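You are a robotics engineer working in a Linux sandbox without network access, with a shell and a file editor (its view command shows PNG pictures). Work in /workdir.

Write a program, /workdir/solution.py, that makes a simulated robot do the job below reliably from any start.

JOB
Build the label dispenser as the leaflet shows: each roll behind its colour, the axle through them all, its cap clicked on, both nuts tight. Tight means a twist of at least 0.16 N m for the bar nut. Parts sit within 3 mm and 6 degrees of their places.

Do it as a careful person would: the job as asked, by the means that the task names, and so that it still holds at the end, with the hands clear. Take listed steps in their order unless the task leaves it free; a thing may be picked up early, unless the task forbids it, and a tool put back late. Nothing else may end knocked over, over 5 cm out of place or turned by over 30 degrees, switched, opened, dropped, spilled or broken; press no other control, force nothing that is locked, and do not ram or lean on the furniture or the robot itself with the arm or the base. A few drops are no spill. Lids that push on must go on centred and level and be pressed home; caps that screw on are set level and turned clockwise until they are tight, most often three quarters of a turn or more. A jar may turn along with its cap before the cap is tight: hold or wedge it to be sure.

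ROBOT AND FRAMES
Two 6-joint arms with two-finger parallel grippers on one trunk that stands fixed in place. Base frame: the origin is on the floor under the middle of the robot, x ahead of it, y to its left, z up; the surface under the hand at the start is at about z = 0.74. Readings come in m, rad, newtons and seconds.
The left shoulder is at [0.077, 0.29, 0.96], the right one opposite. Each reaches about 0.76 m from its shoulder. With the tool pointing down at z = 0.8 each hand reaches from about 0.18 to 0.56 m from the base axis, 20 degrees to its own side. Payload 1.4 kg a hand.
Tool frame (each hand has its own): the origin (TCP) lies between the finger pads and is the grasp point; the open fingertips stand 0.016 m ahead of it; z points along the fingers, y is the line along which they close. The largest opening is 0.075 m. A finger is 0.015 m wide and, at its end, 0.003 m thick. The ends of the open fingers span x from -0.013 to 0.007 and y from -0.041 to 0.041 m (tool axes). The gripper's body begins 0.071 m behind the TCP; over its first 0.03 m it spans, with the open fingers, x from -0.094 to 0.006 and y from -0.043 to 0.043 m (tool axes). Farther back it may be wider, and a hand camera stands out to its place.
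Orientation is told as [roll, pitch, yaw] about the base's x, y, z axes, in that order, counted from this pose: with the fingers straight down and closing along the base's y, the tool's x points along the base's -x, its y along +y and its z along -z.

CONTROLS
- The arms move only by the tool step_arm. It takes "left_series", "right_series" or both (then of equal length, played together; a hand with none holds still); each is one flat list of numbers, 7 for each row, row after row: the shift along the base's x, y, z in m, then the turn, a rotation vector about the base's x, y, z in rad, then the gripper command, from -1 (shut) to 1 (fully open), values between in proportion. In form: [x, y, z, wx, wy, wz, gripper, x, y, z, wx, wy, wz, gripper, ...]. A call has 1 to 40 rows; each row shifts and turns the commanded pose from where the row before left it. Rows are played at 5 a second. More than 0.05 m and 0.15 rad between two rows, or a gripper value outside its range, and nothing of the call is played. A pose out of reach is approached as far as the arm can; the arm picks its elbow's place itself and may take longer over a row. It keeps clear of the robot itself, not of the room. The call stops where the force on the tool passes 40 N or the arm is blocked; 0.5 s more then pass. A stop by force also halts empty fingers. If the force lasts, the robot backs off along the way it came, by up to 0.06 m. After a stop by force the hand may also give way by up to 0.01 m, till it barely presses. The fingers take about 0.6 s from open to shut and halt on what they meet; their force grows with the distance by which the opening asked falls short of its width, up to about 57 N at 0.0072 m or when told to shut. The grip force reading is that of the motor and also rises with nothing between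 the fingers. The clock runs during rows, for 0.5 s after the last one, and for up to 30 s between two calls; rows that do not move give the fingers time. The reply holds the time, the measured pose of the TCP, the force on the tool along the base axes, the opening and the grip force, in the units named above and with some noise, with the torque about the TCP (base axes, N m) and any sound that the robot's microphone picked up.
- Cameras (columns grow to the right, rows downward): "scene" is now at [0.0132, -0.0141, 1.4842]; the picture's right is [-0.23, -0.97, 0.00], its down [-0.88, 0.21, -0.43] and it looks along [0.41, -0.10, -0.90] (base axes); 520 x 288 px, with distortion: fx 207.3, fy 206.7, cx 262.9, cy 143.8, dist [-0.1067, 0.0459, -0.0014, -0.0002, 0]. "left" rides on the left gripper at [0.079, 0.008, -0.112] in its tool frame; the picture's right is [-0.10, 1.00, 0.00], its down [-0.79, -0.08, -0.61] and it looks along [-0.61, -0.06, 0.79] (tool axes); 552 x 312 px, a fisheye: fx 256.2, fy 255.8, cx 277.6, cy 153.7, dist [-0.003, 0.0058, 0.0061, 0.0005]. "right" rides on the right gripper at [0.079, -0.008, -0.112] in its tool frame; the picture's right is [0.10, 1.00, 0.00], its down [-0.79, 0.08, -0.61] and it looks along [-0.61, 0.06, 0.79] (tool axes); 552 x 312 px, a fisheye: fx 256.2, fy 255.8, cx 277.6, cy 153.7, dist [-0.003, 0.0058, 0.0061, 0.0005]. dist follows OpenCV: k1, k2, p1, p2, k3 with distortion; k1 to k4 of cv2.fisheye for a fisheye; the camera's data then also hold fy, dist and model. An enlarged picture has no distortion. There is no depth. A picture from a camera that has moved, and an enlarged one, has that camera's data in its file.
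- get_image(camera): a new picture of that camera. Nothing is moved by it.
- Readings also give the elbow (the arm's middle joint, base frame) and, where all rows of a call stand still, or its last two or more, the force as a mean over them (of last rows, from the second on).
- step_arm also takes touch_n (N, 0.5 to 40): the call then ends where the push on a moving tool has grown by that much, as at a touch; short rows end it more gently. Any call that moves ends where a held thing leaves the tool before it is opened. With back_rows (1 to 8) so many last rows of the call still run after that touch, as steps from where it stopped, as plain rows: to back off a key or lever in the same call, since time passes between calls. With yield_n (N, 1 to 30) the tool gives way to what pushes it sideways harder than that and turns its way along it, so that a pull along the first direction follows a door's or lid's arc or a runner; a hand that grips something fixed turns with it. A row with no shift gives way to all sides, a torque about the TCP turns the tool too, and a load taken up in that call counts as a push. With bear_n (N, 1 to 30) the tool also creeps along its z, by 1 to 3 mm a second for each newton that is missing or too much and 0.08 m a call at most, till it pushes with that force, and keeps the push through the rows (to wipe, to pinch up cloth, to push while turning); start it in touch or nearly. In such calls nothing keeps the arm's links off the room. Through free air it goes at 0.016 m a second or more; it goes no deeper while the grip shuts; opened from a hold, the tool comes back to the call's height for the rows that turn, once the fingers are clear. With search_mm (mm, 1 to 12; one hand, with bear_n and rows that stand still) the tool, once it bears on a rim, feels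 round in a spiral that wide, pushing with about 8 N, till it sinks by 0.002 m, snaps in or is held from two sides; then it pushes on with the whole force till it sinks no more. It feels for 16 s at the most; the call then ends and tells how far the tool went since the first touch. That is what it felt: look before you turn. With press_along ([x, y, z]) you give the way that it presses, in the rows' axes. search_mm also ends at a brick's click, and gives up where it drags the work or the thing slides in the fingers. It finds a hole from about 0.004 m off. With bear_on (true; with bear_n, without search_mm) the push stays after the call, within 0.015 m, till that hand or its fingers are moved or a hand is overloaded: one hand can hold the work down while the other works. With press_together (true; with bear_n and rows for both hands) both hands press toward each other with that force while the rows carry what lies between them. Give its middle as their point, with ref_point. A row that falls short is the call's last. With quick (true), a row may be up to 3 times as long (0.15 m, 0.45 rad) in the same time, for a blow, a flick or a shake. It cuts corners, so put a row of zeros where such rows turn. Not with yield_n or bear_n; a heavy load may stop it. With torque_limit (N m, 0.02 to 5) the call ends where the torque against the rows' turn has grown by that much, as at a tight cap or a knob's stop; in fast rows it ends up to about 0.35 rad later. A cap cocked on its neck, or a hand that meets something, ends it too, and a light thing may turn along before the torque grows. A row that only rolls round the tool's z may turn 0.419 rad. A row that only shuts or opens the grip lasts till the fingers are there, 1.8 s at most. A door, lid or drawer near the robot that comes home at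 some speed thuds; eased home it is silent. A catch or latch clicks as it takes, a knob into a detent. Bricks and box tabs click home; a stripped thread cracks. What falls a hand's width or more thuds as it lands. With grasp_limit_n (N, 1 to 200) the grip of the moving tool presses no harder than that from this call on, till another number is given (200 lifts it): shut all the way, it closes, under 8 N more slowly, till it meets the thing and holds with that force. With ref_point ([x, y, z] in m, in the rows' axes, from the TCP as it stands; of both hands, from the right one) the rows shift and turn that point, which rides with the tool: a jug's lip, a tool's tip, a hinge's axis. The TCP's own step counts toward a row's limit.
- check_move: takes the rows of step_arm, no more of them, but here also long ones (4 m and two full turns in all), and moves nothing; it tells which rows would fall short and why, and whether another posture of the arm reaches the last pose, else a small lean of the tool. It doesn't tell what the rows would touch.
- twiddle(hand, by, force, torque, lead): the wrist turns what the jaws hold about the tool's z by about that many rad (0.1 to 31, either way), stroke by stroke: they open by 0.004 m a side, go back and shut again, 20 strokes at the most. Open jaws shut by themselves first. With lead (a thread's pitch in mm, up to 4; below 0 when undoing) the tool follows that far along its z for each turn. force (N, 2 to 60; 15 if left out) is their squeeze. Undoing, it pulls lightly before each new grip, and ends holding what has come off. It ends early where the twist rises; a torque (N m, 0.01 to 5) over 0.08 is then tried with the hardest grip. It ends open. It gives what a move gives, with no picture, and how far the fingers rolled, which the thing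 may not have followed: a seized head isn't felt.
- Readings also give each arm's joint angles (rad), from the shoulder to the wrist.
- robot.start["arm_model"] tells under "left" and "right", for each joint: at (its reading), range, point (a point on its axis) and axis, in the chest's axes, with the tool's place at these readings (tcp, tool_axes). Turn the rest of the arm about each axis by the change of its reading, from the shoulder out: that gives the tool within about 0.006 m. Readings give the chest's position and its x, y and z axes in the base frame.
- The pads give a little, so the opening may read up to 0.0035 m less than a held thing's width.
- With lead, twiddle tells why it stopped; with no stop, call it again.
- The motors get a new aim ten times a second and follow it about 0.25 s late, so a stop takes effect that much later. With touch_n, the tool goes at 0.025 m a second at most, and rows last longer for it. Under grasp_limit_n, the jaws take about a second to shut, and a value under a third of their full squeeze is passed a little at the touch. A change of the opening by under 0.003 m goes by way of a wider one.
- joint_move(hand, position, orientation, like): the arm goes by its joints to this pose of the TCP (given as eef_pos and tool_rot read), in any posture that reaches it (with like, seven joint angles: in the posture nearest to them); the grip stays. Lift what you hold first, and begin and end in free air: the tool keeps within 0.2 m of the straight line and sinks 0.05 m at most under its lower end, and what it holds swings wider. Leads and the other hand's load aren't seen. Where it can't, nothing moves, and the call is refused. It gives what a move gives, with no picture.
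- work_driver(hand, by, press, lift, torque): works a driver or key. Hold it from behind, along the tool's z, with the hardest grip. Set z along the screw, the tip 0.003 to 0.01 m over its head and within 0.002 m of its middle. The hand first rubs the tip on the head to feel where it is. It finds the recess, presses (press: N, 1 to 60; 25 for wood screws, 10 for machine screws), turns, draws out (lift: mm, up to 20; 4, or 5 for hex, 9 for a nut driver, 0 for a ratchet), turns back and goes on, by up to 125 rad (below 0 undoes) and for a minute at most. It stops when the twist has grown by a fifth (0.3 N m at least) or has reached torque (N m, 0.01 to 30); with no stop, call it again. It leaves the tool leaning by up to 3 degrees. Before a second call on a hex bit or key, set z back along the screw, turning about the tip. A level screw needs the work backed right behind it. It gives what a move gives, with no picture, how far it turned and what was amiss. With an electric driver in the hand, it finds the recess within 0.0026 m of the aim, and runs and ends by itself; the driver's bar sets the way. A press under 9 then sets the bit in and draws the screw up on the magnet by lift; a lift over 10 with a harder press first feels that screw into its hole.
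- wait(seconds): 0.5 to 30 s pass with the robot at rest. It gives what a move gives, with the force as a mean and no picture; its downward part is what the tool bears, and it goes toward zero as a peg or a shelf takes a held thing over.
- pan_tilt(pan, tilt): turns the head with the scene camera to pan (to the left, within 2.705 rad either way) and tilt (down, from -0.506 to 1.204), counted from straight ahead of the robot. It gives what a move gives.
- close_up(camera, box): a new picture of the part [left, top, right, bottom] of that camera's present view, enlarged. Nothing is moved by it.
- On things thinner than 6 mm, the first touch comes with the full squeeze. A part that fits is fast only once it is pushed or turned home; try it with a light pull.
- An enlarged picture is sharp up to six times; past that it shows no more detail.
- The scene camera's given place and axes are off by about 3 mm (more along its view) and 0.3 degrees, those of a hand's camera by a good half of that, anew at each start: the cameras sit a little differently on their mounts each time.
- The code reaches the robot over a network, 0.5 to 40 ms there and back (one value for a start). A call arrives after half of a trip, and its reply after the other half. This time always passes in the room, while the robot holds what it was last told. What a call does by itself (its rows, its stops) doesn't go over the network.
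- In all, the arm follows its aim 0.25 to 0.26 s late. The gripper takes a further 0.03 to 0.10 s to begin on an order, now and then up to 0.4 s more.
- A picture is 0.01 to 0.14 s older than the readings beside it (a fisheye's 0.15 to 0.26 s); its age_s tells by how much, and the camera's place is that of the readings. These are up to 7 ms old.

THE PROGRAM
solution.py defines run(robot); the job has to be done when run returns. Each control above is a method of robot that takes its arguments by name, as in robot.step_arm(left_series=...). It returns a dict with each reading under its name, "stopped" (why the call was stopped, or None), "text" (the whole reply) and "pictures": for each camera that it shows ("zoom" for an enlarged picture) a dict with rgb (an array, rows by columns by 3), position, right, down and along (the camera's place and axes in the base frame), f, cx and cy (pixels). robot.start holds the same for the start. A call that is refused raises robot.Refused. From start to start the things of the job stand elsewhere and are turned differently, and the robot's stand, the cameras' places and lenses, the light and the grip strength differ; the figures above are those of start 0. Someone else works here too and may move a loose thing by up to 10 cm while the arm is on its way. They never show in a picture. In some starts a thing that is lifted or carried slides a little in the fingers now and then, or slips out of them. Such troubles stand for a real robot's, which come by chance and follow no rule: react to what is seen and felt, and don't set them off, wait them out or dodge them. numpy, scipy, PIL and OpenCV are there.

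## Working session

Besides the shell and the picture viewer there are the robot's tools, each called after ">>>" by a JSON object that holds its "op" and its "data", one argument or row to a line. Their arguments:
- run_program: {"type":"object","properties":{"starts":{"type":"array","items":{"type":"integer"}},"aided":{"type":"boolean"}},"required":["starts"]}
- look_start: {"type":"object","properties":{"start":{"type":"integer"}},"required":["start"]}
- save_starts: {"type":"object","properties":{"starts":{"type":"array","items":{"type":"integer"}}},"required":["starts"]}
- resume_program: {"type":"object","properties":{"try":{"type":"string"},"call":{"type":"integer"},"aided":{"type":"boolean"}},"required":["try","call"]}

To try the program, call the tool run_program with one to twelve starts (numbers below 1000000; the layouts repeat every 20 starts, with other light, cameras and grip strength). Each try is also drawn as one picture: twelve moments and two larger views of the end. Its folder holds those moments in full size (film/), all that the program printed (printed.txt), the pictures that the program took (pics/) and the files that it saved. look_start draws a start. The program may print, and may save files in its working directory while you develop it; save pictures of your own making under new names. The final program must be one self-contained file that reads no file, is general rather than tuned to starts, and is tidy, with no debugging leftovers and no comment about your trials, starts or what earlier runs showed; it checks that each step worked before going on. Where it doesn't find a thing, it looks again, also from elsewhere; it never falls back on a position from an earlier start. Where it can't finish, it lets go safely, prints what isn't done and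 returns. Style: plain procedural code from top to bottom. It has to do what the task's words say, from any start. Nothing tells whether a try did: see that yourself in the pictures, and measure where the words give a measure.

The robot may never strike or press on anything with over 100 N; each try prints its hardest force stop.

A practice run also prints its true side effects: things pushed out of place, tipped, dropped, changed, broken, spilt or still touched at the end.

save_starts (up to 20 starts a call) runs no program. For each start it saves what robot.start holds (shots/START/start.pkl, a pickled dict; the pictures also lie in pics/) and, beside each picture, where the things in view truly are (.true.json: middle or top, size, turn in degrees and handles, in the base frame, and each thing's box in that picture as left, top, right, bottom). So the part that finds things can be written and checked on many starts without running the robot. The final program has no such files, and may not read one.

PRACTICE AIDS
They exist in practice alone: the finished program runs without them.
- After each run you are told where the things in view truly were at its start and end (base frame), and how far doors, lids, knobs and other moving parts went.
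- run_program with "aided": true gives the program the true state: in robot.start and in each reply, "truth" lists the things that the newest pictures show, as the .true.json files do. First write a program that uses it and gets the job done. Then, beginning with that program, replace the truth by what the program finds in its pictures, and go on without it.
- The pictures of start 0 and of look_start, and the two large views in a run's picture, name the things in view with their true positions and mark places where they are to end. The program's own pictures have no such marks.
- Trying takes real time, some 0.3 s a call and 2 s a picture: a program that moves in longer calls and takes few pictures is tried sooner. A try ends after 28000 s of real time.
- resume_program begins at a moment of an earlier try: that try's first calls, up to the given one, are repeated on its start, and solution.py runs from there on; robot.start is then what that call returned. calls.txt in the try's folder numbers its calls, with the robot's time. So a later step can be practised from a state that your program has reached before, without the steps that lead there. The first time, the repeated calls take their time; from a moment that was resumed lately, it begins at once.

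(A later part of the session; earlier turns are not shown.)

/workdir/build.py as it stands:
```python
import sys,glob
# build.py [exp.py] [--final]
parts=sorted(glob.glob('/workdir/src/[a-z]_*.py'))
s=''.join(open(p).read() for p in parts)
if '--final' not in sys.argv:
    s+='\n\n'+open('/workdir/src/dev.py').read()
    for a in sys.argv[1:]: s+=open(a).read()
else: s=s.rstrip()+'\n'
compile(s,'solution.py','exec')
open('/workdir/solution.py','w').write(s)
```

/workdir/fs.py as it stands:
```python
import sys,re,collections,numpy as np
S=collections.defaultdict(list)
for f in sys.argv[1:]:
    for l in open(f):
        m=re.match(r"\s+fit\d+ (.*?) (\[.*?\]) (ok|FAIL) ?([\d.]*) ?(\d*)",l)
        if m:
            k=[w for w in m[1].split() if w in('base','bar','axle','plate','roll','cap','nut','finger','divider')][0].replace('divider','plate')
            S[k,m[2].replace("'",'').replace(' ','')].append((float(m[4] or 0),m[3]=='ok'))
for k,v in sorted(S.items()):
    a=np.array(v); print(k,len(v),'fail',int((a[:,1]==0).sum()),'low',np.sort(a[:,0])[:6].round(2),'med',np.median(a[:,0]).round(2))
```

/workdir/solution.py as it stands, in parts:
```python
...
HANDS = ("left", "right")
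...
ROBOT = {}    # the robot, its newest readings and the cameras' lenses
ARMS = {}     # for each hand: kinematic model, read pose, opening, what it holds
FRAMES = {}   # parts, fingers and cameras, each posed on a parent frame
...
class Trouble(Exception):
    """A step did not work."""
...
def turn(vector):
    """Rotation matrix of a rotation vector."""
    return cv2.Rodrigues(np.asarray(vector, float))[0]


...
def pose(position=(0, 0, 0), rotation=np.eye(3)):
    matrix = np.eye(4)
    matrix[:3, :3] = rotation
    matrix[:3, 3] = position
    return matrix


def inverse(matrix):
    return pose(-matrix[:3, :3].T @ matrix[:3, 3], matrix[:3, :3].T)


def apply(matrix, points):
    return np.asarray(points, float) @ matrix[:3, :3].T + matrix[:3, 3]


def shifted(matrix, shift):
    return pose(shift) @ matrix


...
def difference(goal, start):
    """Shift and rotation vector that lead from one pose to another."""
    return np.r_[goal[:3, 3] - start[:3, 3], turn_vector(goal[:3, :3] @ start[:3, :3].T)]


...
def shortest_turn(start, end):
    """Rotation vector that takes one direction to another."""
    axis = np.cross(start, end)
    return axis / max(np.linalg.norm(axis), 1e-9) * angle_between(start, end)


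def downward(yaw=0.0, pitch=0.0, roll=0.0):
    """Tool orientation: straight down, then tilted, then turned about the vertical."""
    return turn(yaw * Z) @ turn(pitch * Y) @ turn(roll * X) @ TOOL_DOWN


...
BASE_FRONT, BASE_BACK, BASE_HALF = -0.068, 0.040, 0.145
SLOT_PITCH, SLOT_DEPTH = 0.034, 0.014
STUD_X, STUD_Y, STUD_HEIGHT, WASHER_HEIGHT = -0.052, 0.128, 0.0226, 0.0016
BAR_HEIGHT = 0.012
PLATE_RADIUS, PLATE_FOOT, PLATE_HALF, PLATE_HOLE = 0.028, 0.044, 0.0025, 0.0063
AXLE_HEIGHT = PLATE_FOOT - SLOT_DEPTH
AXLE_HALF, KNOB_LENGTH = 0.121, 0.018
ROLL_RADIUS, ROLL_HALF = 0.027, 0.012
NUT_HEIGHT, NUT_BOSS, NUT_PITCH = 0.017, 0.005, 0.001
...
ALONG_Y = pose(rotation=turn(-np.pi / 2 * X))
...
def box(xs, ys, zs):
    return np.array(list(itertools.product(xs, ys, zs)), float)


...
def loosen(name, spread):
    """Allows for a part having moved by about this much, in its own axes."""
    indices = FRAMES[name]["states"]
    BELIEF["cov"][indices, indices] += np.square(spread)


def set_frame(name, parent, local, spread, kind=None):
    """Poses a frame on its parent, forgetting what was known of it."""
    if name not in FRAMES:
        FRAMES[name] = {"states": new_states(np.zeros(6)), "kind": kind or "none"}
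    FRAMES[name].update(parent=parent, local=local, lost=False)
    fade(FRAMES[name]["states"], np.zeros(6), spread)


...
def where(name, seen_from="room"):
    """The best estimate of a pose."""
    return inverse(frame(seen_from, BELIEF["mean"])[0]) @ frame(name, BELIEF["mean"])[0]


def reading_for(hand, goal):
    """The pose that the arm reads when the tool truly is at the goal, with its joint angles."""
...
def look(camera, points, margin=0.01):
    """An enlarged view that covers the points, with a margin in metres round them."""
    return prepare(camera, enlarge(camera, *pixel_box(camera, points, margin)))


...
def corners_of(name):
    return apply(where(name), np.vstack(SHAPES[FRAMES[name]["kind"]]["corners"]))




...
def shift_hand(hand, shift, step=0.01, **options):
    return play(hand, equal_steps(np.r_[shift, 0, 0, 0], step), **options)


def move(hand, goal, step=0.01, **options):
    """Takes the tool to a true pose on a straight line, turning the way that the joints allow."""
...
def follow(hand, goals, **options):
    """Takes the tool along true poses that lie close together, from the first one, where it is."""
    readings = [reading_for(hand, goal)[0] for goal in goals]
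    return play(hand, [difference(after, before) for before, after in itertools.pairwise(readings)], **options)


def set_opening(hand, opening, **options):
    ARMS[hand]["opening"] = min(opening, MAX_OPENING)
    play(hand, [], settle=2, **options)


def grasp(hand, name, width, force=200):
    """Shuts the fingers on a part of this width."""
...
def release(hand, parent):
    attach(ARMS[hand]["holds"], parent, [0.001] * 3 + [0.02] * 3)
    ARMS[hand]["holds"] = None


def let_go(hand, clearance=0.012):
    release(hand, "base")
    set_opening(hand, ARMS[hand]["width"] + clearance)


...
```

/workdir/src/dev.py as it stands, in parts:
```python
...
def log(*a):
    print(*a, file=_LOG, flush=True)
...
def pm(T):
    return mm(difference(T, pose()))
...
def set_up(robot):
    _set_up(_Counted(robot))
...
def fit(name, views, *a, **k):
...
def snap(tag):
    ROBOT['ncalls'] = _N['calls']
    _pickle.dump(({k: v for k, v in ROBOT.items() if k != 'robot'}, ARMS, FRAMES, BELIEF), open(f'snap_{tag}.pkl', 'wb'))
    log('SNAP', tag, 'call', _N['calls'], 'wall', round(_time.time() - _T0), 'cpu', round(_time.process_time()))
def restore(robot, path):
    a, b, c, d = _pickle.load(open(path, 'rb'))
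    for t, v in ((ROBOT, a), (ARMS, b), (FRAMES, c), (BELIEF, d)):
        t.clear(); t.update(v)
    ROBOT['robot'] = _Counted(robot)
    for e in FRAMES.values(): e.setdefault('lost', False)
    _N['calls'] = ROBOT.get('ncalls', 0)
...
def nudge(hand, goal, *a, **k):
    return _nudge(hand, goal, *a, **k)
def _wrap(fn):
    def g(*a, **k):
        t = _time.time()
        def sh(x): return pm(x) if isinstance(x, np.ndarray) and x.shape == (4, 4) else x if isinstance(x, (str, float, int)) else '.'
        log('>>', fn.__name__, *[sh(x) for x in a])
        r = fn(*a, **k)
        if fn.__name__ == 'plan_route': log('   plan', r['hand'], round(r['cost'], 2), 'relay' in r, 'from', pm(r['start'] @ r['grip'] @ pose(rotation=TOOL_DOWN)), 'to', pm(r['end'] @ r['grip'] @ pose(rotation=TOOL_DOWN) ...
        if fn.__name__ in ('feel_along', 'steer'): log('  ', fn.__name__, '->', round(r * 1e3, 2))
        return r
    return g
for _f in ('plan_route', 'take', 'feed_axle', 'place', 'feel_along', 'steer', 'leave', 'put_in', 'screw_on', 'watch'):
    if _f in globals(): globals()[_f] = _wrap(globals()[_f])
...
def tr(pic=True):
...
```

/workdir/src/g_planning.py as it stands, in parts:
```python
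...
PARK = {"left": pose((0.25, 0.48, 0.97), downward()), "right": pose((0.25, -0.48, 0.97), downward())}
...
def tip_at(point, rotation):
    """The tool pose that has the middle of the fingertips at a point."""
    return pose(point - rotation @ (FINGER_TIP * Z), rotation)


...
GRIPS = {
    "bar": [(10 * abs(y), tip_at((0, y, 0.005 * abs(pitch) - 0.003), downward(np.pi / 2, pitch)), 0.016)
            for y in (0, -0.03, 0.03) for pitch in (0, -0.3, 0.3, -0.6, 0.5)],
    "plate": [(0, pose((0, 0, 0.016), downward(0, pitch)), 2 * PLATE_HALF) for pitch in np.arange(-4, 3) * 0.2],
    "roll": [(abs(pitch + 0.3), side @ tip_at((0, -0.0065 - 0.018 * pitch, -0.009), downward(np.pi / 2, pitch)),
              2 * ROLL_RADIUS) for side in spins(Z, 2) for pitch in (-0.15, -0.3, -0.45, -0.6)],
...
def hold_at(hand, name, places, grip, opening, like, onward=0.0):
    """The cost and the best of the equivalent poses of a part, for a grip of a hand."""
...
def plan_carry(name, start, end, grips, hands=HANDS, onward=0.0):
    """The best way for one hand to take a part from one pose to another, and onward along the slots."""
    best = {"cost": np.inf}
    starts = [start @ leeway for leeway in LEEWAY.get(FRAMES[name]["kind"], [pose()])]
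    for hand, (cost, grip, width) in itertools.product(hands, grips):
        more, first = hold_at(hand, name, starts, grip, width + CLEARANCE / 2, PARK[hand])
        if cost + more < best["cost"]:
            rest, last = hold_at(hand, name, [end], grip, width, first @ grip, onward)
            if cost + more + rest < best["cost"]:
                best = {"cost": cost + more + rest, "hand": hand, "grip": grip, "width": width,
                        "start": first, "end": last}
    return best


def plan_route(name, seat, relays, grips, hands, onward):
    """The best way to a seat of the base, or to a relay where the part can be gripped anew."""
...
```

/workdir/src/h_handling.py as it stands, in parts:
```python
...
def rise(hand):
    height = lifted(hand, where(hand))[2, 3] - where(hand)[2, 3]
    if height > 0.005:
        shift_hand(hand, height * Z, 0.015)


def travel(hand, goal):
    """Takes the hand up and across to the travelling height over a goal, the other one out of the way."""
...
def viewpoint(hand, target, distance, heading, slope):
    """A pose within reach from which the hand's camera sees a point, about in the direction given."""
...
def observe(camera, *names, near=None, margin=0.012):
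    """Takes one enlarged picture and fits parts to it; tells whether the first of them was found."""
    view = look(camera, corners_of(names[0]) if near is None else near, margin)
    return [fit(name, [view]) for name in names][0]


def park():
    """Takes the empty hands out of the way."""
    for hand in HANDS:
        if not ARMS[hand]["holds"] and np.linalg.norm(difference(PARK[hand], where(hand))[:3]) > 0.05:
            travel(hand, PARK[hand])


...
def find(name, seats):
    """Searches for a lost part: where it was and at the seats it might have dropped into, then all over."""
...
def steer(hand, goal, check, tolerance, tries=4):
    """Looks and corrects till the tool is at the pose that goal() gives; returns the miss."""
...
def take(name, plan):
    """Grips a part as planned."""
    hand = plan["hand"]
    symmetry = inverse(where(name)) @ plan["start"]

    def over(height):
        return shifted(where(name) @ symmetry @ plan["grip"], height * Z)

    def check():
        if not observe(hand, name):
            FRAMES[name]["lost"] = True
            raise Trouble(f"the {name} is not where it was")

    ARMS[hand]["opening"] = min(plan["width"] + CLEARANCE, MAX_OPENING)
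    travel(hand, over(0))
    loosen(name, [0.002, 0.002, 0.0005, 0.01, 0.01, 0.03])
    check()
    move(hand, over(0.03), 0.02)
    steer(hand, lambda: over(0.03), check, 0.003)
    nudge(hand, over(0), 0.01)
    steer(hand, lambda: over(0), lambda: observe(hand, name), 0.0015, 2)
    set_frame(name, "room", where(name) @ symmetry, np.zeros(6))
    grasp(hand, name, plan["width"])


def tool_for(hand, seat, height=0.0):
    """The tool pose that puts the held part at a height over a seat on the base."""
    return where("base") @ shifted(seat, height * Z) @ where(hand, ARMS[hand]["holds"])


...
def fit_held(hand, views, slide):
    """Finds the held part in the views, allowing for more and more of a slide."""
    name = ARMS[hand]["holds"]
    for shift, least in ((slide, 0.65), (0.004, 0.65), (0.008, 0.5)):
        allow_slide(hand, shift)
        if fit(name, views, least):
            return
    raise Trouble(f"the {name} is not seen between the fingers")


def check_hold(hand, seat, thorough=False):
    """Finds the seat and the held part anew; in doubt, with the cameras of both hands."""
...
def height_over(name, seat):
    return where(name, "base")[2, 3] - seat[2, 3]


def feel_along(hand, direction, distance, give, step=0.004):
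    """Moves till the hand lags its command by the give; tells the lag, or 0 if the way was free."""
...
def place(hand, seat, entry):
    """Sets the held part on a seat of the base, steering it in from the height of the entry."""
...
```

```bash
cd /workdir && sed -i 's/((slide, 0.65), (0.004, 0.65), (0.008, 0.5))/((slide, 0.6), (0.004, 0.6), (0.008, 0.5))/' src/h_handling.py && cat > src/j_assembly.py <<'EOF'


# ---------------------------------------------------------------- the steps of the leaflet

BAR_TOP = WASHER_HEIGHT + BAR_HEIGHT
BAR_SEAT = pose((STUD_X, 0, BAR_TOP - BAR_HEIGHT / 2))
STUDS = {"left": pose((STUD_X, STUD_Y, BAR_TOP)), "right": pose((STUD_X, -STUD_Y, BAR_TOP))}
SLOTS = [pose((0, index * SLOT_PITCH, AXLE_HEIGHT)) for index in range(3, -4, -1)]
CRADLES = [shifted(slot, -SLOT_PITCH / 2 * Y) for slot in SLOTS[:-1]]
AXLE_PLAY = 0.003
AXLE_SEAT = shifted(SLOTS[-1], (AXLE_HALF - KNOB_LENGTH - PLATE_HALF - AXLE_PLAY / 2) * Y)
CAP_SEAT = shifted(AXLE_SEAT, (AXLE_HALF - 0.002) * Y) @ ALONG_Y
ENTRY = {"bar": STUD_HEIGHT - WASHER_HEIGHT, "nut": 0.003, "plate": SLOT_DEPTH, "cap": 0.002,
         "roll": PLATE_RADIUS + ROLL_RADIUS}
KNOB_GRIP = tip_at((0, KNOB_LENGTH - AXLE_HALF - 0.009, -0.004), downward(np.pi / 2, -0.75))
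FIRST_FEED = 0.135   # how far the axle is fed in before the hand moves to its knob
NUT_START = 0.0065   # height over the bar at which a nut rests on the stud's thread
NUT_GRIP_FORCE, NUT_TORQUE = 42, 0.2


def free(seats):
    """The seats that no part takes up."""
    places = [where(name, "base")[:3, 3] for name in PARTS if name not in ("bar", "axle") and not FRAMES[name]["lost"]]
    return [seat for seat in seats if np.linalg.norm(np.array(places) - seat[:3, 3], axis=1).min() > 0.012]


def leave(hand):
    """Lets the held part go, lifts the hand and looks where the part has come to rest."""
    name = ARMS[hand]["holds"]
    let_go(hand)
    rise(hand)
    view = look(hand, corners_of(name), 0.04)
    fit("base", [view])
    if not fit(name, [view]):
        FRAMES[name]["lost"] = True
        raise Trouble(f"the {name} is not where it was put")


def fetch(name, seat, relays=(), grips=None, hands=HANDS, onward=0.0):
    """Picks a part up with a grip that suits its seat; tells the hand and the seat as it is to be taken."""
    kind = FRAMES[name]["kind"]
    for _ in range(3):
        if FRAMES[name]["parent"] not in HANDS:
            take(name, plan_route(name, seat, free(relays), grips or GRIPS[kind], hands, onward))
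        hand = FRAMES[name]["parent"]
        plan = ARMS[hand]["plan"]
        rise(hand)
        if "relay" not in plan:
            return hand, plan["end"]
        place(hand, plan["end"], ENTRY[kind])
        leave(hand)
    raise Trouble(f"the {name} gets no nearer to its place")


def sits(name, seat, tolerance=0.003):
    """Whether a part rests at a seat, with its axis the right way."""
    if FRAMES[name]["lost"] or FRAMES[name]["parent"] in HANDS:
        return False
    now, axis = where(name, "base"), 2 if FRAMES[name]["kind"] in ("nut", "cap") else 1
    along = abs(now[:3, axis] @ seat[:3, axis]) > np.cos(np.radians(6))
    return along and np.linalg.norm(now[:3, 3] - seat[:3, 3]) < tolerance


def put_in(name, seat, relays=()):
    """Sets the bar, a plate or a roll in its place."""
    kind = FRAMES[name]["kind"]
    if FRAMES[name]["lost"]:
        find(name, free([seat, *relays]))
    if not sits(name, seat, 0.002):
        hand, end = fetch(name, seat, relays)
        place(hand, end, ENTRY[kind])
        if kind == "roll":
            steer(hand, lambda: tool_for(hand, end, 0.001), lambda: check_hold(hand, end, True), 0.0006, 3)
        leave(hand)
    if not sits(name, seat, 0.003):
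        raise Trouble(f"the {name} does not sit right")
    set_frame(name, "base", seat, [0.0005, 0.001, 0.0005, 0.02, 0.005, 0.01])


def over_stud(hand, yaw, height, grip=GRIPS["nut"][0][1]):
    """The tool pose that holds a nut over the stud of a hand's side."""
    return where("base") @ STUDS[hand] @ pose(height * Z, turn(yaw * Z)) @ grip


def check_nut(name, hand):
    view = look(hand, apply(where("base"), STUDS[hand][:3, 3]), 0.06)
    fit("base", [view])
    if not fit(name, [view]):
        FRAMES[name]["lost"] = True
        raise Trouble(f"the {name} has left its stud")


def start_nut(name, hand, yaw):
    """Leaves a hand gripping a nut that is on the stud of its side."""
    stud = STUDS[hand]
    relays = [shifted(stud, (y - stud[1, 3]) * Y) for y in (0, 0.04, -0.04, 0.08, -0.08)]
    if FRAMES[name]["lost"]:
        find(name, [shifted(stud, height * Z) for height in (0, NUT_START)] + free(relays))
    if sits(name, shifted(stud, NUT_START / 2 * Z), NUT_START):
        start = where("base") @ stud @ pose(height_over(name, stud) * Z, turn(yaw * Z))
        take(name, {"hand": hand, "grip": GRIPS["nut"][0][1], "width": 0.024, "start": start})
    else:
        fetch(name, shifted(stud, NUT_START * Z), relays, GRIPS["nut"][:1], [hand])
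        place(hand, stud @ pose(NUT_START * Z, turn(yaw * Z)), ENTRY["nut"])


def screw_on(name, hand):
    """Turns a nut clockwise onto the stud of a hand's side, stroke by stroke, till it is tight."""
    yaws = np.array([yaw for yaw in np.arange(3, -3, -0.13) if reading_for(hand, over_stud(hand, yaw, 0))[2] > 0.2])
    if len(yaws) < 10:
        raise Trouble(f"the {hand} hand cannot turn the {name}")
    start_nut(name, hand, yaws[2])
    stroke, grip, height = yaws[2:], where(hand, name), min(height_over(name, STUDS[hand]), NUT_START)
    release(hand, "base")
    free_twists = []
    for _ in range(30):
        heights = height + (stroke - stroke[0]) / (2 * np.pi) * NUT_PITCH
        way = [over_stud(hand, yaw, level, grip) for yaw, level in zip(stroke, heights)]
        stopped = follow(hand, way[:-2], torque_limit=NUT_TORQUE, grasp_limit_n=NUT_GRIP_FORCE)
        now = np.argmin([np.linalg.norm(difference(tool, where(hand))[3:]) for tool in way[:-2]])
        if stopped and height < 0.0025:
            follow(hand, way[now:now + 3], settle=3)
        twist = ROBOT["last"][hand + "_moment"][2]
        if not stopped:
            free_twists.append(twist)
        set_opening(hand, 0.036)
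        set_frame(name, "base", shifted(STUDS[hand], heights[now] * Z), [0.0003, 0.0003, 0.001, 0.02, 0.02, 0.001])
        check_nut(name, hand)
        height = height_over(name, STUDS[hand])
        log("STROKE", stopped, twist, height, pm(inverse(STUDS[hand]) @ where(name, "base")))
        if stopped and height < 0.0015 and twist - np.median(free_twists or [0.05]) > NUT_TORQUE:
            rise(hand)
            return
        back = [over_stud(hand, yaw, height) for yaw in yaws[yaws >= stroke[now]][::-1]]
        nudge(hand, back[0])
        follow(hand, back)
        steer(hand, lambda: over_stud(hand, yaws[0], height), lambda: check_nut(name, hand), 0.001, 2)
        set_opening(hand, 0, grasp_limit_n=NUT_GRIP_FORCE)
        stroke, grip = yaws, GRIPS["nut"][0][1]
    raise Trouble(f"the {name} does not get tight")


def check_end(hand, cameras, slide):
    """Finds anew the base's end on a hand's side, and the axle or cap that the hand holds there."""
    name, side = ARMS[hand]["holds"], 1 if hand == "left" else -1
    end = box((BASE_FRONT, BASE_BACK), (side * 0.09, side * BASE_HALF), (0,))
    part = apply(where(name), [(0, -AXLE_HALF, 0), (0, 0, 0)]) if name == "axle" else corners_of(name)
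    views = [look(camera, np.vstack([apply(where("base"), end), part])) for camera in cameras]
    for camera, view in zip(cameras, views):
        if camera in HANDS:
            fit("base", [view])
    fit_held(hand, views, slide)


def check_axle(second="scene"):
    check_end("right", ("right", second), 0.0005)


def check_cap():
    check_end("left", ("left", "scene"), 0.001)


def axle_at():
    """How far the axle's middle is to the left of the base's."""
    return where("axle", "base")[1, 3]


def in_line(y):
    """The axle's pose when it lies along the plates' holes with its middle at y."""
    rotation = where("axle", "base")[:3, :3]
    return pose((0, y, AXLE_HEIGHT), turn(shortest_turn(rotation[:, 1], Y)) @ rotation)


def feed_axle(end):
    """Slides the held axle on to a place, keeping the hand in line so that the axle does not bind."""
    along = where("base")[:3, 1]
    for _ in range(12):
        tr()
        if axle_at() > end - 0.0012:
            return True
        distance = min(end - axle_at(), 0.034)
        nudge("right", tool_for("right", in_line(axle_at())))
        lag = feel_along("right", along, distance, 0.007, 0.007)
        if lag:
            shift_hand("right", -(lag + 0.008) * along)
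        check_axle()
    return False


def start_axle():
    """Feeds the axle in from the right by its shaft, till it rests in the plates by itself."""
    before = shifted(SLOTS[-1], -(AXLE_HALF + 0.008) * Y)
    seat = fetch("axle", before, hands=["right"], onward=FIRST_FEED)[1]
    travel("right", tool_for("right", seat))
    travel("left", viewpoint("left", apply(where("base"), (0, -0.15, AXLE_HEIGHT)), 0.33, -0.5, 0.5))
    observe("left", "base")
    check_end("right", ("right", "left"), 0.003)
    move("right", tool_for("right", shifted(seat, -0.008 * Y), 0.004), 0.02)
    steer("right", lambda: tool_for("right", seat), lambda: check_axle("left"), 0.001)
    travel("left", PARK["left"])
    if not feed_axle(before[1, 3] + FIRST_FEED):
        raise Trouble("the axle does not slide through")
    let_go("right")
    rise("right")


def is_threaded():
    """Whether the axle's tip is in the plates."""
    x, y, z = apply(where("axle", "base"), AXLE_HALF * Y)
    return not FRAMES["axle"]["lost"] and np.hypot(x, z - AXLE_HEIGHT) < 0.008 and y > SLOTS[-1][1, 3] - 0.004


def push_axle_home():
    """Takes the axle through all plates and rolls; the right hand stays on its knob."""
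    if FRAMES["axle"]["lost"]:
        find("axle", [pose((0, y, AXLE_HEIGHT)) for y in np.arange(-0.13, 0.005, 0.01)])
    if not is_threaded():
        start_axle()
    set_frame("axle", "base", pose((0, axle_at(), AXLE_HEIGHT)), [0.001, 0.002, 0.001, 0.01, 0, 0.01])
    start = hold_at("right", "axle", [where("axle")], KNOB_GRIP, 0.03, PARK["right"], AXLE_SEAT[1, 3] - axle_at())[1]
    if start is None:
        raise Trouble("the right hand does not reach the axle's knob")
    take("axle", {"hand": "right", "grip": KNOB_GRIP, "width": 0.024, "start": start})
    check_axle()
    if not feed_axle(AXLE_SEAT[1, 3] + AXLE_PLAY / 2):
        raise Trouble("the axle does not slide home")


def press_cap(distance):
    """Moves the cap onto the axle's tip, then presses with both hands till it clicks; tells whether it did."""
    along = where("base")[:3, 1]
    ROBOT["heard"], presses = "", 0
    feel_along("left", -along, distance, 0.003, 0.003)
    while "snap" not in ROBOT["heard"] and presses < 8:
        shift_hand("right", 0.001 * along)
        shift_hand("left", -0.0015 * along)
        presses += 1
    if presses:
        shift_hand("left", 0.00075 * presses * along)
        shift_hand("right", -0.001 * presses * along)
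        shift_hand("left", 0.00075 * presses * along)
    return "snap" in ROBOT["heard"] and "pop" not in ROBOT["heard"]


def click_cap():
    """Clicks the cap onto the axle's tip while the right hand holds the knob, then centres the axle."""
    if FRAMES["cap"]["lost"]:
        find("cap", [CAP_SEAT])
    if not ARMS["right"]["holds"]:
        push_axle_home()
    before = shifted(fetch("cap", CAP_SEAT, hands=["left"])[1], 0.022 * Y)
    travel("left", tool_for("left", before))
    check_end("left", ("left", "scene"), 0.003)
    move("left", tool_for("left", shifted(before, 0.006 * Y), 0.004), 0.02)
    steer("left", lambda: tool_for("left", before), check_cap, 0.001)
    if not press_cap(0.025):
        raise Trouble("the cap does not click on")
    leave("left")
    tr()
    for _ in range(3):
        miss = CAP_SEAT[1, 3] - where("cap", "base")[1, 3]
        if abs(miss) > 0.0008:
            shift_hand("right", np.clip(miss, -0.003, 0.003) * where("base")[:3, 1])
            loosen("cap", [0.0005, 0.0005, 0.002, 0.01, 0.01, 0])
            observe("left", "cap", margin=0.04)
    let_go("right")
    rise("right")
    if "pop" in ROBOT["heard"] or not observe("left", "cap", margin=0.04) or not sits("cap", CAP_SEAT, 0.004):
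        FRAMES["cap"]["lost"] = True
        raise Trouble("the cap has not stayed on")
EOF
cat > src/k_job.py <<'EOF'


# ---------------------------------------------------------------- the whole job

def withdraw():
    """After trouble: frees the hands from the dispenser and lifts them, with any loose part that they hold."""
    along = where("base")[:3, 1]
    for hand, arm in ARMS.items():
        if arm["holds"] == "cap" and np.linalg.norm(where("cap", "base")[:3, 3] - CAP_SEAT[:3, 3]) < 0.022:
            shift_hand(hand, 0.025 * along, 0.005)
        elif arm["holds"] == "axle" and is_threaded() and axle_at() > SLOTS[-1][1, 3] - 0.01:
            let_go(hand)
        elif arm["holds"] == "axle" and is_threaded():
            shift_hand(hand, (SLOTS[-1][1, 3] - AXLE_HALF - 0.015 - axle_at()) * along, 0.005)
        elif not arm["holds"] and arm["opening"] == 0:
            set_opening(hand, arm["gap"] + 0.012)
        rise(hand)


def persist(step, *details):
    """Does a step; after trouble it withdraws and tries again."""
    for tries_left in range(4, -1, -1):
        try:
            if tries_left < 4:
                withdraw()
            return step(*details)
        except (Trouble, ROBOT["robot"].Refused) as trouble:
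            if not tries_left:
                raise
            print(f"Trying again: {trouble}.")


def nearest_first(names):
    """Sorts like parts by their distance from the base, so that the outer ones need not travel far."""
    return sorted(names, key=lambda name: np.linalg.norm(where(name, "base")[:3, 3]))


def steps():
    """The leaflet's steps in their order: what each is called, its function and its details."""
    plates = zip(nearest_first(END_PLATES) + nearest_first(DIVIDERS), [SLOTS[k] for k in (6, 0, 5, 4, 3, 2, 1)])
    return ([("guide bar", put_in, "bar", BAR_SEAT)]
            + [(hand + " nut", screw_on, name, hand) for name, hand in zip(nearest_first(NUTS), HANDS)]
            + [(name, put_in, name, slot, SLOTS) for name, slot in plates]
            + [(name, put_in, name, cradle, CRADLES) for name, cradle in zip(ROLLS, CRADLES)]
            + [("axle", push_axle_home), ("cap", click_cap)])


def stand_down():
    """Sets down whatever a hand still holds, where it was picked up, and parks the hands."""
    withdraw()
    for hand, arm in ARMS.items():
        if arm["holds"]:
            travel(hand, arm["picked"])
            feel_along(hand, -Z, where(hand)[2, 3] - arm["picked"][2, 3] + 0.005, 0.004, 0.008)
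            let_go(hand)
            rise(hand)
    park()


def run(robot):
    set_up(robot)
    to_do = [("the whole job",)]
    try:
        survey()
        to_do = steps()
        while to_do:
            persist(*to_do[0][1:])
            to_do.pop(0)
    except (Trouble, robot.Refused) as trouble:
        print(f"Giving up: {trouble}.")
    try:
        stand_down()
    except (Trouble, robot.Refused) as trouble:
        print(f"The hands are not parked: {trouble}.")
    print("Not done: " + ", ".join(step[0] for step in to_do) + "." if to_do else "The dispenser is built.")
EOF
python - <<'EOF'
def sub(path, old, new, count=1):
    s=open(path).read()
    assert s.count(old)>=1, (path, old)
    open(path,'w').write(s.replace(old,new,count))
sub('/workdir/src/h_handling.py','''    grasp(hand, name, plan["width"])
''','''    ARMS[hand].update(plan=plan, picked=where(hand))
    grasp(hand, name, plan["width"])
''')
sub('/workdir/src/g_planning.py','''                        "start": first, "end": last}''','''                        "start": first, "end": inverse(where("base")) @ last}''')
sub('/workdir/src/dev.py',"'to', pm(r['end'] @ r['grip']","'to', pm(where('base') @ r['end'] @ r['grip']")
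sub('/workdir/src/dev.py',"'screw_on', 'watch')","'screw_on', 'watch', 'find', 'withdraw', 'stand_down', 'start_axle', 'push_axle_home', 'click_cap', 'press_cap', 'calibrate', 'survey')")
EOF
cat >> src/dev.py <<'EOF'


_persist = persist
def persist(step, *a):
    r = _persist(step, *a)
    ROBOT['nstep'] = ROBOT.get('nstep', 0) + 1
    snap(f"s{ROBOT['nstep']}")
    return r
_survey = survey
def survey():
    T = ROBOT['robot'].start.get('truth')
    _survey()
    ROBOT['y0'] = round(where('base')[1, 3] / 0.05) * 0.05
    log('BASE', pm(where('base')))
    for n in PARTS: log('PART', n, FRAMES[n]['lost'], pm(where(n, 'base')))
    snap('s0')
_print = print
def print(*a, **k):
    if 'file' not in k: _print('PRINT', *a, file=_LOG, flush=True)
    _print(*a, **k)
def resume(robot, path):
    restore(robot, path)
    to_do = ROBOT['steps'][ROBOT.get('nstep', 0):]
    return [(s[0], globals()[s[1]], *s[2:]) for s in to_do]
_steps = steps
def steps():
    r = _steps()
    names = {id(v): k for k, v in globals().items() if not k.startswith('_')}
    ROBOT['steps'] = [(s[0], names[id(s[1])], *s[2:]) for s in r]
    snap('s0')
    return r
EOF
python build.py && python -c "
import solution" && python -m pyflakes solution.py 2>&1 | head; rm -f log.txt
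```

```text
python3.13: No module named pyflakes
```

>>> {"op": "run_program", "data": {
  "starts": [20,26,28,35],
  "aided": true
}}

```text
start 20: the program ran to its end; ended at 1198 s after 923 calls; force stops 0; side effects: none; picture: runs/022_start20/film.png
truly, at the start (base frame, m): end plate middle [0.307, 0.232, 0.787], turned -90.0 degrees; divider middle [0.307, 0.306, 0.787], turned -90.0 degrees; divider middle [0.307, 0.084, 0.787], turned -90.0 degrees; divider middle [0.307, 0.195, 0.787], turned -90.0 degrees; divider middle [0.307, 0.269, 0.787], turned -90.0 degrees; divider middle [0.307, 0.158, 0.787], turned -90.0 degrees; end plate middle [0.307, 0.121, 0.787], turned -90.0 degrees; red label roll middle [0.282, -0.475, 0.779], turned -51.0 degrees; orange label roll middle [0.397, -0.315, 0.779], turned -51.0 degrees; yellow label roll middle [0.282, -0.395, 0.779], turned -51.0 degrees; green label roll middle [0.282, -0.315, 0.779], turned -51.0 degrees; blue label roll middle [0.397, -0.475, 0.779], turned -51.0 degrees; purple label roll middle [0.397, -0.395, 0.779], turned -51.0 degrees; axle middle [0.417, -0.104, 0.768], turned -19.0 degrees; guide bar middle [0.469, -0.1, 0.765], turned -90.0 degrees; axle cap middle [0.412, 0.089, 0.759], turned -138.0 degrees
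truly, at the end (base frame, m): end plate middle [0.333, 0.002, 0.793], turned -90.0 degrees; divider middle [0.333, -0.032, 0.793], turned -90.0 degrees; divider middle [0.333, -0.167, 0.793], turned -90.0 degrees; divider middle [0.333, -0.1, 0.793], turned -90.0 degrees; divider middle [0.333, -0.066, 0.793], turned -90.0 degrees; divider middle [0.333, -0.134, 0.793], turned -90.0 degrees; end plate middle [0.333, -0.202, 0.793], turned -90.0 degrees; red label roll middle [0.333, -0.014, 0.801], turned 180.0 degrees; orange label roll middle [0.333, -0.048, 0.801], turned 0.0 degrees; yellow label roll middle [0.333, -0.083, 0.801], turned 0.0 degrees; green label roll middle [0.333, -0.116, 0.801], turned 4.0 degrees; blue label roll middle [0.397, -0.475, 0.779], turned 0.0 degrees; purple label roll middle [0.397, -0.395, 0.779], turned 0.0 degrees; axle middle [0.417, -0.104, 0.768], turned -21.0 degrees; guide bar middle [0.281, -0.1, 0.779], turned -90.0 degrees; axle cap middle [0.412, 0.089, 0.759], turned -138.0 degrees
Trying again: the nut 2 is not where it was.
Trying again: the end plate 2 does not sit right.
Trying again: the divider 2 does not sit right.
Trying again: the roll 4 is not seen between the fingers.
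Trying again: no hand can take the roll 5 to its place.
Trying again: no hand can take the roll 5 to its place.
Trying again: no hand can take the roll 5 to its place.
Trying again: no hand can take the roll 5 to its place.
Giving up: no hand can take the roll 5 to its place.
Not done: roll 5, roll 6, axle, cap.

start 26: the program ran to its end; ended at 834 s after 573 calls; force stops 0; side effects: none; picture: runs/022_start26/film.png
truly, at the start (base frame, m): end plate middle [0.407, 0.232, 0.787], turned -90.0 degrees; divider middle [0.407, 0.306, 0.787], turned -90.0 degrees; divider middle [0.407, 0.084, 0.787], turned -90.0 degrees; divider middle [0.407, 0.195, 0.787], turned -90.0 degrees; divider middle [0.407, 0.269, 0.787], turned -90.0 degrees; divider middle [0.407, 0.158, 0.787], turned -90.0 degrees; end plate middle [0.407, 0.121, 0.787], turned -90.0 degrees; red label roll middle [0.382, -0.475, 0.779], turned -51.0 degrees; orange label roll middle [0.497, -0.315, 0.779], turned -51.0 degrees; yellow label roll middle [0.382, -0.395, 0.779], turned -51.0 degrees; green label roll middle [0.382, -0.315, 0.779], turned -51.0 degrees; blue label roll middle [0.497, -0.475, 0.779], turned -51.0 degrees; purple label roll middle [0.497, -0.395, 0.779], turned -51.0 degrees; axle middle [0.517, -0.104, 0.768], turned -19.0 degrees; guide bar middle [0.569, -0.1, 0.765], turned -90.0 degrees; axle cap middle [0.532, 0.099, 0.759], turned 139.0 degrees
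truly, at the end (base frame, m): end plate middle [0.433, 0.002, 0.793], turned -90.0 degrees; divider middle [0.407, 0.306, 0.787], turned -90.0 degrees; divider middle [0.433, -0.167, 0.793], turned -90.0 degrees; divider middle [0.408, 0.195, 0.787], turned -90.0 degrees; divider middle [0.407, 0.269, 0.787], turned -90.0 degrees; divider middle [0.433, -0.134, 0.793], turned -90.0 degrees; end plate middle [0.433, -0.202, 0.793], turned -90.0 degrees; red label roll middle [0.382, -0.475, 0.779], turned 0.0 degrees; orange label roll middle [0.497, -0.315, 0.779], turned 0.0 degrees; yellow label roll middle [0.382, -0.395, 0.779], turned 0.0 degrees; green label roll middle [0.382, -0.315, 0.779], turned 0.0 degrees; blue label roll middle [0.497, -0.475, 0.779], turned 0.0 degrees; purple label roll middle [0.497, -0.395, 0.779], turned 0.0 degrees; axle middle [0.517, -0.104, 0.768], turned -22.0 degrees; guide bar middle [0.381, -0.1, 0.779], turned -90.0 degrees; axle cap middle [0.532, 0.099, 0.759], turned 139.0 degrees
Trying again: the end plate 2 is not where it was.
Trying again: the left hand does not reach its goal.
Trying again: the left hand does not reach its goal.
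Trying again: the left hand does not reach its goal.
Trying again: the left hand does not reach its goal.
Giving up: the left hand does not reach its goal.
Not done: divider 4, divider 3, divider 5, roll 1, roll 2, roll 3, roll 4, roll 5, roll 6, axle, cap.

start 28: the program ran to its end; ended at 409 s after 323 calls; force stops 0; side effects: none; picture: runs/022_start28/film.png
truly, at the start (base frame, m): end plate middle [0.357, 0.182, 0.787], turned -90.0 degrees; divider middle [0.357, 0.256, 0.787], turned -90.0 degrees; divider middle [0.357, 0.034, 0.787], turned -90.0 degrees; divider middle [0.357, 0.145, 0.787], turned -90.0 degrees; divider middle [0.357, 0.219, 0.787], turned -90.0 degrees; divider middle [0.357, 0.108, 0.787], turned -90.0 degrees; end plate middle [0.357, 0.071, 0.787], turned -90.0 degrees; red label roll middle [0.332, -0.525, 0.779], turned -51.0 degrees; orange label roll middle [0.447, -0.365, 0.779], turned -51.0 degrees; yellow label roll middle [0.332, -0.445, 0.779], turned -51.0 degrees; green label roll middle [0.332, -0.365, 0.779], turned -51.0 degrees; blue label roll middle [0.447, -0.525, 0.779], turned -51.0 degrees; purple label roll middle [0.447, -0.445, 0.779], turned -51.0 degrees; axle middle [0.467, -0.154, 0.768], turned -19.0 degrees; guide bar middle [0.519, -0.15, 0.765], turned -90.0 degrees; axle cap middle [0.482, 0.07, 0.759], turned -90.0 degrees
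truly, at the end (base frame, m): end plate middle [0.357, 0.182, 0.787], turned -90.0 degrees; divider middle [0.357, 0.256, 0.787], turned -90.0 degrees; divider middle [0.357, 0.034, 0.787], turned -90.0 degrees; divider middle [0.357, 0.145, 0.787], turned -90.0 degrees; divider middle [0.357, 0.219, 0.787], turned -90.0 degrees; divider middle [0.357, 0.108, 0.787], turned -90.0 degrees; end plate middle [0.357, 0.071, 0.787], turned -90.0 degrees; red label roll middle [0.332, -0.525, 0.779], turned 0.0 degrees; orange label roll middle [0.447, -0.365, 0.779], turned 0.0 degrees; yellow label roll middle [0.332, -0.445, 0.779], turned 0.0 degrees; green label roll middle [0.332, -0.365, 0.779], turned 0.0 degrees; blue label roll middle [0.447, -0.525, 0.779], turned 0.0 degrees; purple label roll middle [0.447, -0.445, 0.779], turned 0.0 degrees; axle middle [0.467, -0.154, 0.768], turned -21.0 degrees; guide bar middle [0.33, -0.151, 0.779], turned -90.0 degrees; axle cap middle [0.482, 0.07, 0.759], turned -90.0 degrees
Trying again: the nut 1 is not where it was.
Trying again: the nut 1 is not where it was.
Trying again: the nut 1 is not where it was.
Trying again: the nut 2 is not where it was.
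Trying again: the nut 2 is not where it was.
Trying again: no hand can take the nut 2 to its place.
Trying again: no hand can take the nut 2 to its place.
Giving up: no hand can take the nut 2 to its place.
Not done: right nut, end plate 2, end plate 1, divider 5, divider 1, divider 2, divider 4, divider 3, roll 1, roll 2, roll 3, roll 4, roll 5, roll 6, axle, cap.

start 35: the program ran to its end; ended at 1361 s after 1185 calls; force stops 0; side effects: ld axle is still touched; picture: runs/022_start35/film.png
truly, at the start (base frame, m): end plate middle [0.407, 0.382, 0.787], turned -90.0 degrees; divider middle [0.407, 0.456, 0.787], turned -90.0 degrees; divider middle [0.407, 0.234, 0.787], turned -90.0 degrees; divider middle [0.407, 0.345, 0.787], turned -90.0 degrees; divider middle [0.407, 0.419, 0.787], turned -90.0 degrees; divider middle [0.407, 0.308, 0.787], turned -90.0 degrees; end plate middle [0.407, 0.271, 0.787], turned -90.0 degrees; red label roll middle [0.382, -0.325, 0.779], turned -51.0 degrees; orange label roll middle [0.497, -0.165, 0.779], turned -51.0 degrees; yellow label roll middle [0.382, -0.245, 0.779], turned -51.0 degrees; green label roll middle [0.382, -0.165, 0.779], turned -51.0 degrees; blue label roll middle [0.497, -0.325, 0.779], turned -51.0 degrees; purple label roll middle [0.497, -0.245, 0.779], turned -51.0 degrees; axle middle [0.517, 0.046, 0.768], turned -19.0 degrees; guide bar middle [0.569, 0.05, 0.765], turned -90.0 degrees; axle cap middle [0.536, 0.257, 0.759], turned 81.0 degrees
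truly, at the end (base frame, m): end plate middle [0.433, 0.154, 0.793], turned -90.0 degrees; divider middle [0.433, 0.119, 0.793], turned -90.0 degrees; divider middle [0.432, -0.015, 0.793], turned -90.0 degrees; divider middle [0.433, 0.052, 0.793], turned -90.0 degrees; divider middle [0.433, 0.085, 0.793], turned -90.0 degrees; divider middle [0.433, 0.018, 0.793], turned -90.0 degrees; end plate middle [0.432, -0.051, 0.793], turned -90.0 degrees; red label roll middle [0.433, 0.137, 0.801], turned 0.0 degrees; orange label roll middle [0.433, 0.103, 0.801], turned 0.0 degrees; yellow label roll middle [0.433, 0.069, 0.801], turned 0.0 degrees; green label roll middle [0.433, 0.036, 0.801], turned 0.0 degrees; blue label roll middle [0.433, 0.002, 0.801], turned 0.0 degrees; purple label roll middle [0.433, -0.03, 0.801], turned 0.0 degrees; axle middle [0.431, -0.183, 0.857], turned 179.0 degrees; guide bar middle [0.381, 0.051, 0.779], turned -90.0 degrees; axle cap middle [0.536, 0.258, 0.759], turned 81.0 degrees
Trying again: the axle does not slide through.
Trying again: the axle is not seen between the fingers.
Trying again: the axle is not seen between the fingers.
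Trying again: the axle is not seen between the fingers.
Giving up: the axle is not seen between the fingers.
The hands are not parked: the right hand does not reach its goal.
Not done: axle, cap.
```

```bash
cd /workdir && grep -h "SNAP" runs/022_start35/log.txt | tr '\n' ';'; echo; python fs.py runs/022_start*/log.txt; for s in 20 26 28 35; do echo == $s; grep -n "PRINT\|heard" runs/022_start$s/log.txt | sed 's/step_arm.*gap/ gap/' | cut -c1-120; done
```

```text
SNAP s0 call 25 wall 120 cpu 28;SNAP s0 call 25 wall 120 cpu 28;SNAP s1 call 64 wall 209 cpu 32;SNAP s2 call 177 wall 669 cpu 40;SNAP s3 call 331 wall 943 cpu 53;SNAP s4 call 362 wall 988 cpu 55;SNAP s5 call 411 wall 1048 cpu 59;SNAP s6 call 446 wall 1089 cpu 62;SNAP s7 call 476 wall 1127 cpu 64;SNAP s8 call 507 wall 1175 cpu 66;SNAP s9 call 538 wall 1222 cpu 69;SNAP s10 call 571 wall 1271 cpu 72;SNAP s11 call 670 wall 1411 cpu 85;SNAP s12 call 719 wall 1485 cpu 90;SNAP s13 call 781 wall 1569 cpu 96;SNAP s14 call 833 wall 1636 cpu 102;SNAP s15 call 879 wall 1709 cpu 106;SNAP s16 call 922 wall 1783 cpu 110;
('axle', '[r,l]') 24 fail 6 low [0.52 0.52 0.54 0.55 0.56 0.57] med 0.64
('axle', '[r,s]') 53 fail 36 low [0.37 0.38 0.42 0.43 0.43 0.43] med 0.56
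('axle', '[r]') 6 fail 0 low [0.53 0.65 0.65 0.7  0.77 0.8 ] med 0.68
('axle', '[s]') 44 fail 34 low [0. 0. 0. 0. 0. 0.] med 0.0
('bar', '[l,r]') 1 fail 0 low [0.86] med 0.86
('bar', '[l]') 11 fail 0 low [0.74 0.75 0.84 0.84 0.85 0.85] med 0.85
('bar', '[r,l]') 11 fail 0 low [0.69 0.72 0.73 0.76 0.78 0.8 ] med 0.8
('bar', '[r]') 35 fail 5 low [0.4  0.53 0.59 0.61 0.65 0.7 ] med 0.83
('bar', '[s]') 44 fail 8 low [0.   0.   0.   0.   0.42 0.45] med 0.65
('base', '[l]') 340 fail 0 low [0.75 0.76 0.76 0.77 0.77 0.78] med 0.98
('base', '[r]') 379 fail 26 low [0. 0. 0. 0. 0. 0.] med 0.97
('base', '[s]') 44 fail 20 low [0.3  0.31 0.64 0.64 0.69 0.69] med 0.98
('cap', '[s]') 8 fail 0 low [0.89 0.89 0.89 0.91 0.95 0.95] med 0.93
('finger', '[l]') 8 fail 0 low [0.78 0.82 0.83 0.84 0.84 0.85] med 0.84
('finger', '[r]') 8 fail 0 low [0.76 0.79 0.82 0.84 0.84 0.89] med 0.84
('nut', '[l,r]') 12 fail 4 low [0.48 0.51 0.53 0.53 0.55 0.6 ] med 0.61
('nut', '[l]') 206 fail 7 low [0.06 0.07 0.1  0.13 0.14 0.18] med 0.82
('nut', '[r,l]') 4 fail 0 low [0.72 0.76 0.78 0.87] med 0.77
('nut', '[r]') 124 fail 1 low [0.54 0.55 0.57 0.57 0.6  0.62] med 0.89
('nut', '[s]') 70 fail 34 low [0. 0. 0. 0. 0. 0.] med 0.6
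('plate', '[l,r]') 15 fail 0 low [0.72 0.72 0.74 0.75 0.76 0.77] med 0.78
('plate', '[l]') 128 fail 1 low [0.02 0.63 0.68 0.69 0.71 0.71] med 0.83
('plate', '[r,l]') 6 fail 0 low [0.75 0.82 0.84 0.84 0.85 0.85] med 0.84
('plate', '[r]') 54 fail 0 low [0.53 0.64 0.68 0.75 0.76 0.78] med 0.83
('plate', '[s]') 241 fail 114 low [0. 0. 0. 0. 0. 0.] med 0.54
('roll', '[l,r]') 8 fail 3 low [0.48 0.56 0.6  0.6  0.6  0.62] med 0.6
('roll', '[l]') 9 fail 0 low [0.76 0.79 0.86 0.86 0.92 0.95] med 0.92
('roll', '[r,l]') 66 fail 14 low [0.41 0.43 0.47 0.49 0.5  0.51] med 0.7
('roll', '[r]') 118 fail 5 low [0.14 0.58 0.59 0.63 0.64 0.71] med 0.88
('roll', '[s]') 97 fail 27 low [0.3  0.3  0.34 0.34 0.35 0.35] med 0.84
== 20
505:PRINT Trying again: the nut 2 is not where it was.
831:PRINT Trying again: the end plate 2 does not sit right.
1009:PRINT Trying again: the divider 2 does not sit right.
1745:PRINT Trying again: the roll 4 is not seen between the fingers.
1821:PRINT Trying again: no hand can take the roll 5 to its place.
1826:PRINT Trying again: no hand can take the roll 5 to its place.
1831:PRINT Trying again: no hand can take the roll 5 to its place.
1836:PRINT Trying again: no hand can take the roll 5 to its place.
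1841:PRINT Giving up: no hand can take the roll 5 to its place.
1846:PRINT Not done: roll 5, roll 6, axle, cap.
== 26
855:PRINT Trying again: the end plate 2 is not where it was.
1076:PRINT Trying again: the left hand does not reach its goal.
1081:PRINT Trying again: the left hand does not reach its goal.
1086:PRINT Trying again: the left hand does not reach its goal.
1091:PRINT Trying again: the left hand does not reach its goal.
1096:PRINT Giving up: the left hand does not reach its goal.
1119:PRINT Not done: divider 4, divider 3, divider 5, roll 1, roll 2, roll 3, roll 4, roll 5, roll 6, axle, cap.
== 28
324:PRINT Trying again: the nut 1 is not where it was.
340:PRINT Trying again: the nut 1 is not where it was.
354:PRINT Trying again: the nut 1 is not where it was.
600:PRINT Trying again: the nut 2 is not where it was.
615:PRINT Trying again: the nut 2 is not where it was.
625:PRINT Trying again: no hand can take the nut 2 to its place.
630:PRINT Trying again: no hand can take the nut 2 to its place.
635:PRINT Giving up: no hand can take the nut 2 to its place.
638:PRINT Not done: right nut, end plate 2, end plate 1, divider 5, divider 1, divider 2, divider 4, divider 3, roll 1, 
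== 35
1991:PRINT Trying again: the axle does not slide through.
2045:PRINT Trying again: the axle is not seen between the fingers.
2108:PRINT Trying again: the axle is not seen between the fingers.
2185:PRINT Trying again: the axle is not seen between the fingers.
2223:PRINT Giving up: the axle is not seen between the fingers.
2228:PRINT The hands are not parked: the right hand does not reach its goal.
2229:PRINT Not done: axle, cap.
```

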